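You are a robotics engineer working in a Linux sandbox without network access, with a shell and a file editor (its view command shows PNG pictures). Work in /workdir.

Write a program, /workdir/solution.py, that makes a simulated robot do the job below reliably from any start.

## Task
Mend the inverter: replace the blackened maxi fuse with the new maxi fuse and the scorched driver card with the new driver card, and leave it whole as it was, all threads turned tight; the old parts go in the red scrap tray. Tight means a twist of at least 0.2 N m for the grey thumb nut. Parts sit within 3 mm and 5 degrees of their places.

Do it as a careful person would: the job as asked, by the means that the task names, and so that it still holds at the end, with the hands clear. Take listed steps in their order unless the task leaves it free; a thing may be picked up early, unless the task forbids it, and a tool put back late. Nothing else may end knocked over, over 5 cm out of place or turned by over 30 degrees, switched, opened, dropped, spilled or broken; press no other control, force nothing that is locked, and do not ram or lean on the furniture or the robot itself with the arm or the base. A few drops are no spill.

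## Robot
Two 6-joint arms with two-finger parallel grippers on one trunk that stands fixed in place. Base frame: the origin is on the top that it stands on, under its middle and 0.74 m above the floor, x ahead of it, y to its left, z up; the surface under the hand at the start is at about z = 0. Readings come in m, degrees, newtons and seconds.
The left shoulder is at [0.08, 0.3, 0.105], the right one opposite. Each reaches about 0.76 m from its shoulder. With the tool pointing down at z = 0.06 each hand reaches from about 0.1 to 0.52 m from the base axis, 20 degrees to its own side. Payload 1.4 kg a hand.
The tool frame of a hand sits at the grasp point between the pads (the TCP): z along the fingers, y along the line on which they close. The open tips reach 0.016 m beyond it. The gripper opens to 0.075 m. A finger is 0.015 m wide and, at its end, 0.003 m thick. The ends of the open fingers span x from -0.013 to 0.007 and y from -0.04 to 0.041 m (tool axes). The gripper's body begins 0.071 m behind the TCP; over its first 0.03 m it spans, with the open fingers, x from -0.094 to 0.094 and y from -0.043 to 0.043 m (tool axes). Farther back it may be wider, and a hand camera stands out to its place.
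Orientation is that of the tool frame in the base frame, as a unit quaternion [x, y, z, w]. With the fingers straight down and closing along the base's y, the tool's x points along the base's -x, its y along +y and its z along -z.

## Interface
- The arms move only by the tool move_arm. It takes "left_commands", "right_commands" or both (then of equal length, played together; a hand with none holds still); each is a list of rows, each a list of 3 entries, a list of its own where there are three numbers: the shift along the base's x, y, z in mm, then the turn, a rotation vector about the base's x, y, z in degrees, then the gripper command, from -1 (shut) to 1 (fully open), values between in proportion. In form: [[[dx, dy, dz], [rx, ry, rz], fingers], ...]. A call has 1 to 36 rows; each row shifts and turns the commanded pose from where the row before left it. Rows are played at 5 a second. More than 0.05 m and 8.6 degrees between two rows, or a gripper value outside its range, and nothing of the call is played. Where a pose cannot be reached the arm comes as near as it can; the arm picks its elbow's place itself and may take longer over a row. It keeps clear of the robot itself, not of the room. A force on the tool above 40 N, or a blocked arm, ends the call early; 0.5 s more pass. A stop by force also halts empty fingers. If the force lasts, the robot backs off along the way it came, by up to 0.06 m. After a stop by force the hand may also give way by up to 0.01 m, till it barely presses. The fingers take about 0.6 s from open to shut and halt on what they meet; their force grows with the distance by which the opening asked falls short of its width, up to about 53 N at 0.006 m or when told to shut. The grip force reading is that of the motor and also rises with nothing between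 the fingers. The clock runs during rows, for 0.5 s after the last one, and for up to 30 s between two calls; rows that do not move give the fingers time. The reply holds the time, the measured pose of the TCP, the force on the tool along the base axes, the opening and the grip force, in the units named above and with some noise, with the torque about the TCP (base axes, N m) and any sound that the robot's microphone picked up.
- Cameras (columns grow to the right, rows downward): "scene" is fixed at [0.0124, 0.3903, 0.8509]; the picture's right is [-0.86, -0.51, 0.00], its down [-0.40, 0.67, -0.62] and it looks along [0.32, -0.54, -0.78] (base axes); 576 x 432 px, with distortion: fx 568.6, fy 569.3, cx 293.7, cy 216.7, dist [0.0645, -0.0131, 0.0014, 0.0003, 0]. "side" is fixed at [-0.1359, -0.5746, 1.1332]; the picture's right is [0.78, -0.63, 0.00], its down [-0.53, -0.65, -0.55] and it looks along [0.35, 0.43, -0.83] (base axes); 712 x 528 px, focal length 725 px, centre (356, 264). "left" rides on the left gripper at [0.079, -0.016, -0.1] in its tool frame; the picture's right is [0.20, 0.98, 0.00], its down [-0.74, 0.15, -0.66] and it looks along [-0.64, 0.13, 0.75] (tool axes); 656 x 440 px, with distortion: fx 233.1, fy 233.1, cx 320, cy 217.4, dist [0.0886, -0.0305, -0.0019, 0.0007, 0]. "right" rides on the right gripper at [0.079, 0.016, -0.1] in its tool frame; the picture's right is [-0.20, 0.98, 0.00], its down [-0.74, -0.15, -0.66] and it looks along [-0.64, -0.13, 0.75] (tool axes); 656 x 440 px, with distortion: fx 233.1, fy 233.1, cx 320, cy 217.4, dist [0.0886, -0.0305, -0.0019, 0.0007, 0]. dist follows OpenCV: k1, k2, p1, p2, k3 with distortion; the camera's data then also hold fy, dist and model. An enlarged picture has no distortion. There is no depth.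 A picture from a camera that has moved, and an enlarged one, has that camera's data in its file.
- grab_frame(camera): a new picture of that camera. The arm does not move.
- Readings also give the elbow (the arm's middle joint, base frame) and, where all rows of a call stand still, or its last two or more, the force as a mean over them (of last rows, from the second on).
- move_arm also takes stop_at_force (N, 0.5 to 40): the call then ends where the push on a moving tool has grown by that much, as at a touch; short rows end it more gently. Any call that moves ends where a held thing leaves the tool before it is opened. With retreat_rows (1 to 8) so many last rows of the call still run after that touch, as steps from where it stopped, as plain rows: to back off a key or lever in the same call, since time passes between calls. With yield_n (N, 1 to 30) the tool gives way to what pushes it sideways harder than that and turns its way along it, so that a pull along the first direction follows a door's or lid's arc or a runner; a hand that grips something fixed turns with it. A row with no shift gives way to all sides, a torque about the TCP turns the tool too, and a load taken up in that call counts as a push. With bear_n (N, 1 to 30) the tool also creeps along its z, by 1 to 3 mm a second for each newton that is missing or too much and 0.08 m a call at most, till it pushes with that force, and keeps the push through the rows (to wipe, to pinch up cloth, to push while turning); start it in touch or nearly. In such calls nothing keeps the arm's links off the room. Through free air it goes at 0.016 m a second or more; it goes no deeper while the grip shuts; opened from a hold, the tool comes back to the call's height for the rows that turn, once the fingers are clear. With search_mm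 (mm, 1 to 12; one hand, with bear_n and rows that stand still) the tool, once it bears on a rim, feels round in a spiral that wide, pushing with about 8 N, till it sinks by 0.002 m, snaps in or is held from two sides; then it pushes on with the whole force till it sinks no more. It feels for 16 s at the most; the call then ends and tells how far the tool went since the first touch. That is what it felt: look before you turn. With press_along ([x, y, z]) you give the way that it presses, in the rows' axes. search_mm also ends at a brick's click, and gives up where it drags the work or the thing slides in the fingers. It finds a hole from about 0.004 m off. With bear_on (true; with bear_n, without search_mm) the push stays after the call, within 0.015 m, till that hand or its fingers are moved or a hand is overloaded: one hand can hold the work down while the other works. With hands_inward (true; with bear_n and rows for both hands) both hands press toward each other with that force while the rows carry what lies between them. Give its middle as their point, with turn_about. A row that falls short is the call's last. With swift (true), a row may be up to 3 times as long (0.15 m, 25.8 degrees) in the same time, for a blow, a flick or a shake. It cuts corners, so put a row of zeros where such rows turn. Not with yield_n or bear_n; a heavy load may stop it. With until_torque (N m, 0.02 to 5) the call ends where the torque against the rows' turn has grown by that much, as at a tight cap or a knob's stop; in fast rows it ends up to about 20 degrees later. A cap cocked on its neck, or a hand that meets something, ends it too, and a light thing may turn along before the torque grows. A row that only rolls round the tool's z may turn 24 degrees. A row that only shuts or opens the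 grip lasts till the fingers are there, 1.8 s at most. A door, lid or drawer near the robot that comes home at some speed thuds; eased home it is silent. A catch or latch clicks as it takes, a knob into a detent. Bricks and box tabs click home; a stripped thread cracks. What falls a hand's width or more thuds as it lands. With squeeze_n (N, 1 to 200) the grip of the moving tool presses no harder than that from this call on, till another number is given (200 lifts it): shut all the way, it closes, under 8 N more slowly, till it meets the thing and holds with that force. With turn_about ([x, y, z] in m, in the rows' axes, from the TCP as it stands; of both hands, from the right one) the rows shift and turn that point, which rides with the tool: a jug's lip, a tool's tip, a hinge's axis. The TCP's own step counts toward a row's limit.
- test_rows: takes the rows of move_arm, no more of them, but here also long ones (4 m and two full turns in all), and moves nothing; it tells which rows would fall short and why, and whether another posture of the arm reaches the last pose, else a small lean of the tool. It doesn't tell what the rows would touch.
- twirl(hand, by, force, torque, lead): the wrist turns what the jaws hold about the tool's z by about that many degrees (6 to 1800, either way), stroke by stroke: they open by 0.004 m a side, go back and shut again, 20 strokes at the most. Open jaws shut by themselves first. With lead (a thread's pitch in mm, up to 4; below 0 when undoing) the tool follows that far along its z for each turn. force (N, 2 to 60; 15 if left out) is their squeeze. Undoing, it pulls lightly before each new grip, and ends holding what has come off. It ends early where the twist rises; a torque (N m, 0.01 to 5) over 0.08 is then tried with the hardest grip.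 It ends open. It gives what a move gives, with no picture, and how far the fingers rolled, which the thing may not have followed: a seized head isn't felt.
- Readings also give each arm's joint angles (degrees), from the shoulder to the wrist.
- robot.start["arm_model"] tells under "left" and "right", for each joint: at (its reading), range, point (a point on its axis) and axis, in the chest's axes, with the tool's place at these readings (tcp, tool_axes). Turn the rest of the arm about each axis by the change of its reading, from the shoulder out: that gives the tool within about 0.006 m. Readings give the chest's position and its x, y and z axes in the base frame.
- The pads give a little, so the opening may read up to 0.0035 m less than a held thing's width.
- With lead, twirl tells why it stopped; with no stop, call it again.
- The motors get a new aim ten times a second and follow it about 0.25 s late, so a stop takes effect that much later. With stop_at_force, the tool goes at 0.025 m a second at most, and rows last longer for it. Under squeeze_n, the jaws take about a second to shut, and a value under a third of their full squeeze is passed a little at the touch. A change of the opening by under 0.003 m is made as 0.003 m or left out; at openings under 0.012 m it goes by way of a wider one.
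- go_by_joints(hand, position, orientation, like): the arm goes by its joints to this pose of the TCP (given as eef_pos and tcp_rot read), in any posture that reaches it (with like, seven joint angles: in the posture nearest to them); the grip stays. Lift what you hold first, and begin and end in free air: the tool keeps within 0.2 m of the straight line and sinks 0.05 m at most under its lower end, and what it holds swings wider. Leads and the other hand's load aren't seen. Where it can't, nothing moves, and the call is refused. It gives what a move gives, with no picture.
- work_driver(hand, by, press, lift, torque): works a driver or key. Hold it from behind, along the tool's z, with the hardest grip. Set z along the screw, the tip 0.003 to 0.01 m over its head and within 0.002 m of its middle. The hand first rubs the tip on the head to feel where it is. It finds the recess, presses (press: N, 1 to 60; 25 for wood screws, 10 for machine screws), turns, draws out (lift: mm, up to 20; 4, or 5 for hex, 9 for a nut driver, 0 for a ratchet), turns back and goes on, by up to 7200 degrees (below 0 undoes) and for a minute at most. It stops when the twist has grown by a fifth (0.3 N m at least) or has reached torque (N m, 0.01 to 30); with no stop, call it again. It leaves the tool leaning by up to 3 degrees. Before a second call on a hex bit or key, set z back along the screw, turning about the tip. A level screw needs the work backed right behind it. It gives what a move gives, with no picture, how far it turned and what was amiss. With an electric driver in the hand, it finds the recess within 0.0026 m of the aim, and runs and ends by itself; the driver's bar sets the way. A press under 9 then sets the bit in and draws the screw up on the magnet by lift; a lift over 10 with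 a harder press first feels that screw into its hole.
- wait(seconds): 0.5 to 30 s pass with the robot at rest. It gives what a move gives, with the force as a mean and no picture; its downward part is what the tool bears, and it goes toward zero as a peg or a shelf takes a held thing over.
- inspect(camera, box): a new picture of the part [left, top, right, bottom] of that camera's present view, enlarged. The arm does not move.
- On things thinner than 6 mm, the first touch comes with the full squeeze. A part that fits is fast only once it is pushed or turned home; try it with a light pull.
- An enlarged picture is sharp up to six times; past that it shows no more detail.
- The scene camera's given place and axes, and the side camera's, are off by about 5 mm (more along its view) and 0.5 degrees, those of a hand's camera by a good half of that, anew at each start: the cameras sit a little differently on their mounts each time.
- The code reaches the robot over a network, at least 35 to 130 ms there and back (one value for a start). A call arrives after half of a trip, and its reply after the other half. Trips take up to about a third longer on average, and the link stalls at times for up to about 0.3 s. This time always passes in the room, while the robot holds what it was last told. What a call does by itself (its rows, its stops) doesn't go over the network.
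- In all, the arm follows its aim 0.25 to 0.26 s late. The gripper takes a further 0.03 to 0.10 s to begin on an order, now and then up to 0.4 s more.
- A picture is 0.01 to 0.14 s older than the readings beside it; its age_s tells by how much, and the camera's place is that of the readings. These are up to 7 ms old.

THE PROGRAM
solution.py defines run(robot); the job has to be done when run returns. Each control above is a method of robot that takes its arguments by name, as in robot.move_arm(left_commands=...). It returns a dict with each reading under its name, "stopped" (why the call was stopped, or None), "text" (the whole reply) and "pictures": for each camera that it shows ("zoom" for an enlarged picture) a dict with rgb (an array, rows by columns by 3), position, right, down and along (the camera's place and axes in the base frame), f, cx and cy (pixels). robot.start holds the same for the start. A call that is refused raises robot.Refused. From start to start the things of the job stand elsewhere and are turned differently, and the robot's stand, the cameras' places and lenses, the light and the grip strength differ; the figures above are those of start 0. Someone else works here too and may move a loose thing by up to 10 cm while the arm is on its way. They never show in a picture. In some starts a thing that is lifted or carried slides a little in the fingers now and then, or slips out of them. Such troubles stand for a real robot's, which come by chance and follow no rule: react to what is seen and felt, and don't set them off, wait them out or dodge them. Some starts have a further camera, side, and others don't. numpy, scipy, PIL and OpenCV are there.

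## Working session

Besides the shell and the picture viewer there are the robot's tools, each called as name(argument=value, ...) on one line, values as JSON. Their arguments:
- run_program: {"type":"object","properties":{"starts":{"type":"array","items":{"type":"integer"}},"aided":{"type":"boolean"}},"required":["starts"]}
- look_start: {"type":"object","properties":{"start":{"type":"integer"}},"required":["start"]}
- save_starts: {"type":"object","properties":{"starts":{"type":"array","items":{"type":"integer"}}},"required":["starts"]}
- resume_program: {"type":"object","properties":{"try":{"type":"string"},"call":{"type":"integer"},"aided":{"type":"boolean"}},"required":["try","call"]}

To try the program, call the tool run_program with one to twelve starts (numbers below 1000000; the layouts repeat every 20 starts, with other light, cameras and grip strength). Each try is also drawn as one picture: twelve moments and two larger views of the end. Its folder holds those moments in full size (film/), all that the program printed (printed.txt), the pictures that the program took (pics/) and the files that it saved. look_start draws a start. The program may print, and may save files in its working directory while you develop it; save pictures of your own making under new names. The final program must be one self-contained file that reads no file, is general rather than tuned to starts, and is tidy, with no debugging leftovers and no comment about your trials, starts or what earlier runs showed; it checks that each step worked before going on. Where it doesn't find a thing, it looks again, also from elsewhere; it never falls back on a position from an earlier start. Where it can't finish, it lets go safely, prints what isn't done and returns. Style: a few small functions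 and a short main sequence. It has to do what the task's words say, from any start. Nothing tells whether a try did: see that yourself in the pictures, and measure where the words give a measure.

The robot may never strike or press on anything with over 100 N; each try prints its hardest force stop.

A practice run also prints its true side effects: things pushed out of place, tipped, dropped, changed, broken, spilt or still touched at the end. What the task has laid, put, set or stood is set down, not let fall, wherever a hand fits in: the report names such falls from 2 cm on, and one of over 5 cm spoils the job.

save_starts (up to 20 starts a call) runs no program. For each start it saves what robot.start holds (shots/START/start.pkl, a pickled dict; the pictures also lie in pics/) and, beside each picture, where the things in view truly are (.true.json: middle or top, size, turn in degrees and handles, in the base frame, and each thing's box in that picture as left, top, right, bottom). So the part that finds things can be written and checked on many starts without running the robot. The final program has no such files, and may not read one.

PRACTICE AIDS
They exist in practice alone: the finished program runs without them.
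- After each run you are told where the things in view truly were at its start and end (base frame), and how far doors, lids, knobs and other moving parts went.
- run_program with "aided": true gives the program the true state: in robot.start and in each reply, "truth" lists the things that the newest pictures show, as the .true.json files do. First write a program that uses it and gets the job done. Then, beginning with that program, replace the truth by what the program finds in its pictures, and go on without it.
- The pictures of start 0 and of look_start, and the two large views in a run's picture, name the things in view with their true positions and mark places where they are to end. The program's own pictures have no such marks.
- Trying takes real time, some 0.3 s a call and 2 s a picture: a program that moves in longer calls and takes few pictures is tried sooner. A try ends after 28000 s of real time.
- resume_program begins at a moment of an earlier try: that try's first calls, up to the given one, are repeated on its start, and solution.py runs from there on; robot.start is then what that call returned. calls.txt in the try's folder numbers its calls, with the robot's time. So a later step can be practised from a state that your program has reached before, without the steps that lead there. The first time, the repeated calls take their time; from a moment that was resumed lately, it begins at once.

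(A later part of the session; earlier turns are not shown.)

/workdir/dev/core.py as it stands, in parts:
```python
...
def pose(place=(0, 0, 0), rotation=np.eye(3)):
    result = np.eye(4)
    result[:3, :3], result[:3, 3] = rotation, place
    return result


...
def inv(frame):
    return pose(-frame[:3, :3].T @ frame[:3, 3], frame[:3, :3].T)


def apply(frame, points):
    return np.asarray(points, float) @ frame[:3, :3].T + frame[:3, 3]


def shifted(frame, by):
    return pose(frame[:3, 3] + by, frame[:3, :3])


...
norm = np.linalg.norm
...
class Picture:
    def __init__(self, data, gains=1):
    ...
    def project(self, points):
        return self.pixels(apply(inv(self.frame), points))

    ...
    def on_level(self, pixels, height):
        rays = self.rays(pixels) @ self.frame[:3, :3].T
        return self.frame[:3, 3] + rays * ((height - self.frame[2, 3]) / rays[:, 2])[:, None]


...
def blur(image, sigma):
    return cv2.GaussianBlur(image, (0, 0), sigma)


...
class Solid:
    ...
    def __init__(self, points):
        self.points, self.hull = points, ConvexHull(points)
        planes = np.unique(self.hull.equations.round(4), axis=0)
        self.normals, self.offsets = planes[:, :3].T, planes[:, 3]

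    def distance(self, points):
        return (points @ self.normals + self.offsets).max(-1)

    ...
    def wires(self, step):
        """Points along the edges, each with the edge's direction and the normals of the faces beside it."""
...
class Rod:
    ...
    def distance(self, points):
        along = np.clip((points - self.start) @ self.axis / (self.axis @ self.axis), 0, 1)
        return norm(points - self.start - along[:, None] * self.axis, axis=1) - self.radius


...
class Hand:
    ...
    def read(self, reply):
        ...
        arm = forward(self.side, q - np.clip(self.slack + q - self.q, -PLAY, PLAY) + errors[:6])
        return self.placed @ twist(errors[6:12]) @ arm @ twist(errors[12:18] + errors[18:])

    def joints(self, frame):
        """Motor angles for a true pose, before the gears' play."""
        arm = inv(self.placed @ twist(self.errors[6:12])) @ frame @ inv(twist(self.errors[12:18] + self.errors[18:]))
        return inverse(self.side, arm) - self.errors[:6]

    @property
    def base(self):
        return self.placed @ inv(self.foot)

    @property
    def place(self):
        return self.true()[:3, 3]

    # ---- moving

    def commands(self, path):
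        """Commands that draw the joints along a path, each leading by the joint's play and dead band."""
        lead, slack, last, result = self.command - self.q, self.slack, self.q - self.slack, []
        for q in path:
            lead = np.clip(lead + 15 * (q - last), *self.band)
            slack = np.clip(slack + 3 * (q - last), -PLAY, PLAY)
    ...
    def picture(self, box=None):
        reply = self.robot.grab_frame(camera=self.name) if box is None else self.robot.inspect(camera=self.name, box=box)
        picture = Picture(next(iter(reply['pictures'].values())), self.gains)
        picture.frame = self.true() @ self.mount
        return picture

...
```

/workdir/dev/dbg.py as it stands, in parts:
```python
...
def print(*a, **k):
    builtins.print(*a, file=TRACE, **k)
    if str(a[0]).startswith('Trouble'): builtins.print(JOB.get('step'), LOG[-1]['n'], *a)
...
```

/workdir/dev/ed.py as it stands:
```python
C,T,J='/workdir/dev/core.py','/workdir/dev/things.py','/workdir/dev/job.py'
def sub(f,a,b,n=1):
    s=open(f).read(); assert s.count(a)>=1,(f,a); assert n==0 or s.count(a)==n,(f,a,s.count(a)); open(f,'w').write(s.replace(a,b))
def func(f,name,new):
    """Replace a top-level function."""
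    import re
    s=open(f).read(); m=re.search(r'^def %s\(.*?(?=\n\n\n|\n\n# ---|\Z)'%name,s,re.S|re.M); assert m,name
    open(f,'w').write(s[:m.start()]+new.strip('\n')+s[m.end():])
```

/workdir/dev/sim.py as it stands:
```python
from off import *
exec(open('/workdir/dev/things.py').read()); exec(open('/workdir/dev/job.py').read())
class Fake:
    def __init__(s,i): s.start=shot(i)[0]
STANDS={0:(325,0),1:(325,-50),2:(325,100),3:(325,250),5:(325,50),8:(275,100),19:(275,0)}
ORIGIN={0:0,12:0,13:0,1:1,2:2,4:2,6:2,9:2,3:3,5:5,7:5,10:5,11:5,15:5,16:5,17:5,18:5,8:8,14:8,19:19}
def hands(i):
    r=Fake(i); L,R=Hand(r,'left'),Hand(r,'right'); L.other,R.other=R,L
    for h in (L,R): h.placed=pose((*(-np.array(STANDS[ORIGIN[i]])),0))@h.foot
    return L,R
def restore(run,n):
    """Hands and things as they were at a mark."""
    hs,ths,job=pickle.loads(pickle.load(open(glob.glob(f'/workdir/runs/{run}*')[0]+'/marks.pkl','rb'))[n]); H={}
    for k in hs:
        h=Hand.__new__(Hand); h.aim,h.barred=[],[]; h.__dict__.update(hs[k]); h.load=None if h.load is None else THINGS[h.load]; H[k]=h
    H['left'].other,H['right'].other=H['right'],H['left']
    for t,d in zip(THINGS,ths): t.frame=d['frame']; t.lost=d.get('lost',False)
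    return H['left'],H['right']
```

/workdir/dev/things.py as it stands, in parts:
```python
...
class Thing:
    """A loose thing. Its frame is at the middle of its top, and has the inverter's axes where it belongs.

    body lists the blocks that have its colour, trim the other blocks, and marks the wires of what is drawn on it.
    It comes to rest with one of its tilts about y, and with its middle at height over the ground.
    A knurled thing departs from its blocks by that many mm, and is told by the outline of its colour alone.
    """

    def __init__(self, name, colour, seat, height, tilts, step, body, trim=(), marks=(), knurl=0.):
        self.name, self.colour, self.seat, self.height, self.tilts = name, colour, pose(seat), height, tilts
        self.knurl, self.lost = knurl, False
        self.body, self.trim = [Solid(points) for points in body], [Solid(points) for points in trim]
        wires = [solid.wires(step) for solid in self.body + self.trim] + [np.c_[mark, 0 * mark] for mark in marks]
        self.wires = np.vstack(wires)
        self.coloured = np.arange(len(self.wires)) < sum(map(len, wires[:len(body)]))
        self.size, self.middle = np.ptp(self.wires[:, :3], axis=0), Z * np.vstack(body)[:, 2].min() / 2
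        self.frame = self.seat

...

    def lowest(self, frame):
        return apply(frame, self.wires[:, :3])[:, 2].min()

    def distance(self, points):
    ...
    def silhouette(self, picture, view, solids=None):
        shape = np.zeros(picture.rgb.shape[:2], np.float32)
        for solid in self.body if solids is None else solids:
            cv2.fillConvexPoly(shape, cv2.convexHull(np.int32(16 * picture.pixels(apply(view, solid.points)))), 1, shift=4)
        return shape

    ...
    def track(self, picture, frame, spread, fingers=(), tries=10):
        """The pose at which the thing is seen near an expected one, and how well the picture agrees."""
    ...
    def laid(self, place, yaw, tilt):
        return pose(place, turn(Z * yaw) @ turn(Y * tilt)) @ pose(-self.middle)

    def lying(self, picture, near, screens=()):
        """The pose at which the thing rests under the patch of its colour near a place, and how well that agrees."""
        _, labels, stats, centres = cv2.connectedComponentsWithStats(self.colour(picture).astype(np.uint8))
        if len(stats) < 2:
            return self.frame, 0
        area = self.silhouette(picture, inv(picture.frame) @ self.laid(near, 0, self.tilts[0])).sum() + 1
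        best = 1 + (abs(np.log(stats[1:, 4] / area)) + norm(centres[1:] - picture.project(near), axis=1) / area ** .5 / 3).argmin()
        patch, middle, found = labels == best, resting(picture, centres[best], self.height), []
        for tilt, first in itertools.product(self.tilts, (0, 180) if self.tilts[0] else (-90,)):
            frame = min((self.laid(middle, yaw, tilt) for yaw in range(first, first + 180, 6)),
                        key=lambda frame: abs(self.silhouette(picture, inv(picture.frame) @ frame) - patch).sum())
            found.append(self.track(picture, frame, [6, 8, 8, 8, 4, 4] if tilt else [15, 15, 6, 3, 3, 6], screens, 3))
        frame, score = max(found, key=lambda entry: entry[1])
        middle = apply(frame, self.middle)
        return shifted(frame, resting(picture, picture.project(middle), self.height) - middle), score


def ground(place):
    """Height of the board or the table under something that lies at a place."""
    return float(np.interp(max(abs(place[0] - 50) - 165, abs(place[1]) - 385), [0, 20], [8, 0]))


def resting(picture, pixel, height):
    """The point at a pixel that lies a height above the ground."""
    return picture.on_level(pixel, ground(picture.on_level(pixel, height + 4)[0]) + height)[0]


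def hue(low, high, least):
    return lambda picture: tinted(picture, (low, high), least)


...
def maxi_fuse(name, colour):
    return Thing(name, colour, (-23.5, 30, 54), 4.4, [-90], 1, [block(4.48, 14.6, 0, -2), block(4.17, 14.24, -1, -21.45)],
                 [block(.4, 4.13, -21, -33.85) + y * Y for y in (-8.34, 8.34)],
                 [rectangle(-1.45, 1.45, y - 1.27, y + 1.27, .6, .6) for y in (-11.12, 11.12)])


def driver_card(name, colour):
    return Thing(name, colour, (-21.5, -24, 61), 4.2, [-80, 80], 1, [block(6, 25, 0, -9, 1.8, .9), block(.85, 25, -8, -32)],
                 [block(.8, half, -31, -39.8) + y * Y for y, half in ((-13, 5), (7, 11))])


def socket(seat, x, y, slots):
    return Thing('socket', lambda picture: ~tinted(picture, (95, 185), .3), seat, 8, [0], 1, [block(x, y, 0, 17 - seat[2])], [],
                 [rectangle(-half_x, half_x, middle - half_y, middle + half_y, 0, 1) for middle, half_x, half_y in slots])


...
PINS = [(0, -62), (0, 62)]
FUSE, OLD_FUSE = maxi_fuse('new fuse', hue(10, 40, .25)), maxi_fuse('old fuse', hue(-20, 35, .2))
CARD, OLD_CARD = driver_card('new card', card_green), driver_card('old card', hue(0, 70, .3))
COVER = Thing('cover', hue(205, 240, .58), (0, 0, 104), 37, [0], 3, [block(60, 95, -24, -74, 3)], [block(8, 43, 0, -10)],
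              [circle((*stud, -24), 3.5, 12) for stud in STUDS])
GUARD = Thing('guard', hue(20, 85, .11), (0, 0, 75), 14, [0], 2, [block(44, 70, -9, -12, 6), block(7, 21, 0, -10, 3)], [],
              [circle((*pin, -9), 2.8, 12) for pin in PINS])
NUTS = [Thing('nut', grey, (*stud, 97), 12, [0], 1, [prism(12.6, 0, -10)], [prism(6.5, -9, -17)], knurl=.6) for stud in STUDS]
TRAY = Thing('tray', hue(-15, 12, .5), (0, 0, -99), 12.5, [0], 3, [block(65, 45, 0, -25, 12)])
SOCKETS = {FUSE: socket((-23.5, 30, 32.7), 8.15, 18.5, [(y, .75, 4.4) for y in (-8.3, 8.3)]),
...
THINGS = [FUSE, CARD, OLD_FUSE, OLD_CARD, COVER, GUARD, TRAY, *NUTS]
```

View /tmp/m.png

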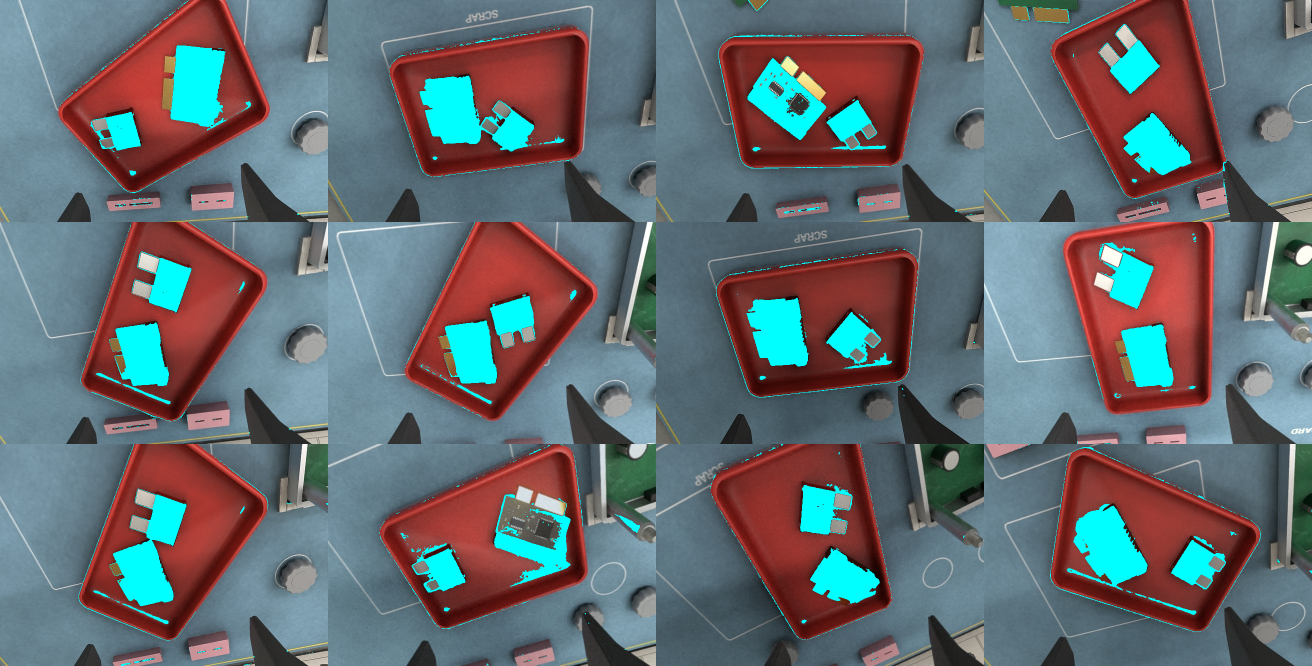

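```bash
cd /workdir && export PYTHONPATH=$PYTHONPATH:/workdir/dev && python3 - <<'E'
from ed import *
# ---- things
sub(T,'''    It comes to rest with one of its tilts about y, and with its middle at height over the ground.
''','''    It comes to rest with one of its tilts about y, as a rule the first.
''')
sub(T,'''    def __init__(self, name, colour, seat, height, tilts, step, body, trim=(), marks=(), knurl=0.):
        self.name, self.colour, self.seat, self.height, self.tilts = name, colour, pose(seat), height, tilts
        self.knurl, self.lost = knurl, False
''','''    def __init__(self, name, colour, seat, tilts, step, body, trim=(), marks=(), knurl=0.):
        self.name, self.colour, self.seat, self.tilts, self.knurl = name, colour, pose(seat), tilts, knurl
        self.lost = self.upset = False
''')
sub(T,'''    def lowest(self, frame):
        return apply(frame, self.wires[:, :3])[:, 2].min()
''','''    @property
    def height(self):
        """How high its middle lies over the ground, as a rule."""
        return -self.lowest(self.laid(0 * Z, 0, self.tilts[0]))

    def lowest(self, frame):
        return apply(frame, self.wires[:, :3])[:, 2].min()
''')
s=open(T).read(); a=s.index('    def lying('); b=s.index('def ground(')
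s=s[:a]+'''    def resting(self, picture, pixel, tilt):
        """Where the thing's middle is if it shows at a pixel and rests, with a tilt, on the cover or else on the ground."""
        height = -self.lowest(self.laid(0 * Z, 0, tilt))
        place = picture.on_level(pixel, COVER.frame[2, 3] - 24 + height)[0]
        if self is not COVER and COVER.distance(place - height * Z) < 1:
            return place
        return picture.on_level(pixel, ground(picture.on_level(pixel, height + 4)[0]) + height)[0]

    def lying(self, picture, near, screens=()):
        """The pose at which the thing rests under the patch of its colour near a place, and how well that agrees."""
        _, labels, stats, centres = cv2.connectedComponentsWithStats(self.colour(picture).astype(np.uint8))
        if len(stats) < 2:
            return self.frame, 0
        area = self.silhouette(picture, inv(picture.frame) @ self.laid(near, 0, self.tilts[0])).sum() + 1
        best = 1 + (abs(np.log(stats[1:, 4] / area)) + norm(centres[1:] - picture.project(near), axis=1) / area ** .5 / 3).argmin()
        patch, found = labels == best, []
        for tilt in self.tilts[:1] if self.knurl and not self.upset else self.tilts:
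            middle = self.resting(picture, centres[best], tilt)
            for first in (0, 180) if tilt % 180 else (-90,):
                frame = min((self.laid(middle, yaw, tilt) for yaw in range(first, first + 180, 6)),
                            key=lambda frame: abs(self.silhouette(picture, inv(picture.frame) @ frame) - patch).sum())
                spread = [6, 8, 8, 8, 4, 4] if tilt % 180 else [15, 15, 6, 3, 3, 6]
                found.append((*self.track(picture, frame, spread, screens, 3 if tilt else 8), tilt))
        frame, score, tilt = max(found, key=lambda entry: entry[1])
        if norm(self.size) < 100:
            middle = apply(frame, self.middle)
            frame = shifted(frame, self.resting(picture, picture.project(middle), tilt) - middle)
        return frame, score


'''+s[b:]
open(T,'w').write(s)
func(T,'resting','')
s=open(T).read().replace('\n\n\n\n\n\n','\n\n\n'); open(T,'w').write(s)
func(T,'grey','''def solid_parts(picture, mask, size):
    """A mask without its specks and threads; size is their greatest width as an angle."""
    width = 2 * int(picture.focal[0] * size / 2) + 1
    return cv2.morphologyEx(mask.astype(np.uint8), cv2.MORPH_OPEN, cv2.getStructuringElement(cv2.MORPH_ELLIPSE, (width, width)))


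def grey(picture):
    red, green, blue = blur(picture.rgb, 1).transpose(2, 0, 1) + 1
    return solid_parts(picture, (red > .82 * blue) & (red < 1.15 * blue) & (red > .85 * green), .018)


def burnt(picture):
    red, green, blue = blur(picture.rgb, 1).transpose(2, 0, 1) + 1
    mask = (red > 1.15 * blue) & (green > .95 * blue) & (red > .9 * green) & (red < 1.8 * green) & (red + green < 230)
    return solid_parts(picture, mask, .009)
''')
sub(T,"(-23.5, 30, 54), 4.4, [-90], 1,","(-23.5, 30, 54), [-90], 1,")
sub(T,"(-21.5, -24, 61), 4.2, [-80, 80], 1,","(-21.5, -24, 61), [-80, 80], 1,")
sub(T,"seat, 8, [0], 1,","seat, [0], 1,")
sub(T,"(0, 0, 104), 37, [0], 3,","(0, 0, 104), [0], 3,")
sub(T,"(0, 0, 75), 14, [0], 2,","(0, 0, 75), [0], 2,")
sub(T,"(*stud, 97), 12, [0], 1,","(*stud, 97), [0, 47, 90, 180], 1,")
sub(T,"(0, 0, -99), 12.5, [0], 3,","(0, 0, -99), [0], 3,")
sub(T,"hue(-20, 35, .2)","burnt"); sub(T,"hue(0, 70, .3)","burnt")
E
python3 - <<'E'
import sys; sys.path.insert(0,'/workdir/dev')
from sim import *
for t in THINGS[:8]: print(t.name,[round(-t.lowest(t.laid(0*Z,0,k)),1) for k in t.tilts],norm(t.size).round())
E
cat dev/replay.py; sed -n '/^def patches/,/^$/p' dev/core.py; grep -n "patches(" dev/*.py | cut -c1-100
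```

```text
new fuse [np.float64(4.5)] 46.0
new card [np.float64(4.9), np.float64(4.9)] 65.0
old fuse [np.float64(4.5)] 46.0
old card [np.float64(4.9), np.float64(4.9)] 65.0
cover [np.float64(37.0)] 237.0
guard [np.float64(6.0)] 166.0
tray [np.float64(12.5)] 160.0
nut [np.float64(12.0), np.float64(12.9), np.float64(12.6), np.float64(5.0)] 39.0
from sim import *
import bisect,time
# usage: replay.py name RUN... : redo the logged sightings of a thing with the present code
np.set_printoptions(precision=1,suppress=True,linewidth=200); ims=[]; ALL=THINGS+list(SOCKETS.values())
for run in sys.argv[2:]:
    L=loadd(run); g=gains_of(L) if 'gains' not in L[5]['hands']['left'] else None; M=pickle.load(open(glob.glob(f'/workdir/runs/{run}*')[0]+'/marks.pkl','rb')); ks=sorted(M); o=pickle.loads(M[ks[-1]])[2]['origin']
    for e in L:
        if e.get('truth'): tr=e['truth']
        if 'seen' not in e or sys.argv[1] not in ALL[e['seen'][0]].name: continue
        hs=restore(run,ks[bisect.bisect(ks,e['n'])-1]); th=ALL[e['seen'][0]]; p=pic(e,g); p.frame=e['seen'][2]; h=e['hands'][e['kw']['camera']]; f=e['seen'][4]; t0=time.time()
        if np.ndim(f)==2: th.frame=f; fr,sc=th.track(p,f,[5,5,5,3,3,3],fingers_of(h)+screens(th,p.frame[:3,3]),8)
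        else: fr,sc=th.lying(p,f)
        c=[1000*np.array(t.get('centre',t.get('top')))-o for t in tr if th.name.split()[-1] in t['name']]; m=apply(fr,th.middle); d=min([m-x for x in c] or [np.ones(3)*99],key=norm)
        print(run[-2:],e['n'],'track' if np.ndim(f)==2 else 'lying','old %.2f new %.2f'%(e['seen'][3],sc),'err',d,'moved',m-apply(e['seen'][1],th.middle),'%.1fs'%(time.time()-t0))
        im=overlay(th,p,fr,fingers_of(h)); cv2.putText(im,f"{run[-2:]} {e['n']} {sc:.2f}",(5,30),0,1,(255,255,0),2); ims.append(im)
pickle.dump(ims,open('/tmp/ims.pkl','wb'))
def patches(picture, mask, height):
    """The patches of a mask, each as the points of its rim on a level, the largest first."""
    rims = cv2.findContours(mask.astype(np.uint8), cv2.RETR_EXTERNAL, cv2.CHAIN_APPROX_NONE)[0]
    rims = [picture.on_level(rim, height)[:, :2].astype(np.float32) for rim in rims
            if len(rim) > 12 and (picture.rays(rim) @ picture.frame[2, :3]).max() < -.2]
    return sorted(rims, key=cv2.contourArea, reverse=True)

dev/core.py:301:def patches(picture, mask, height):
dev/core_old.py:292:def patches(picture, mask, height):
dev/job.py:118:        places = [np.r_[rim.mean(0), thing.height + 6] for rim in patches(picture, th
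```

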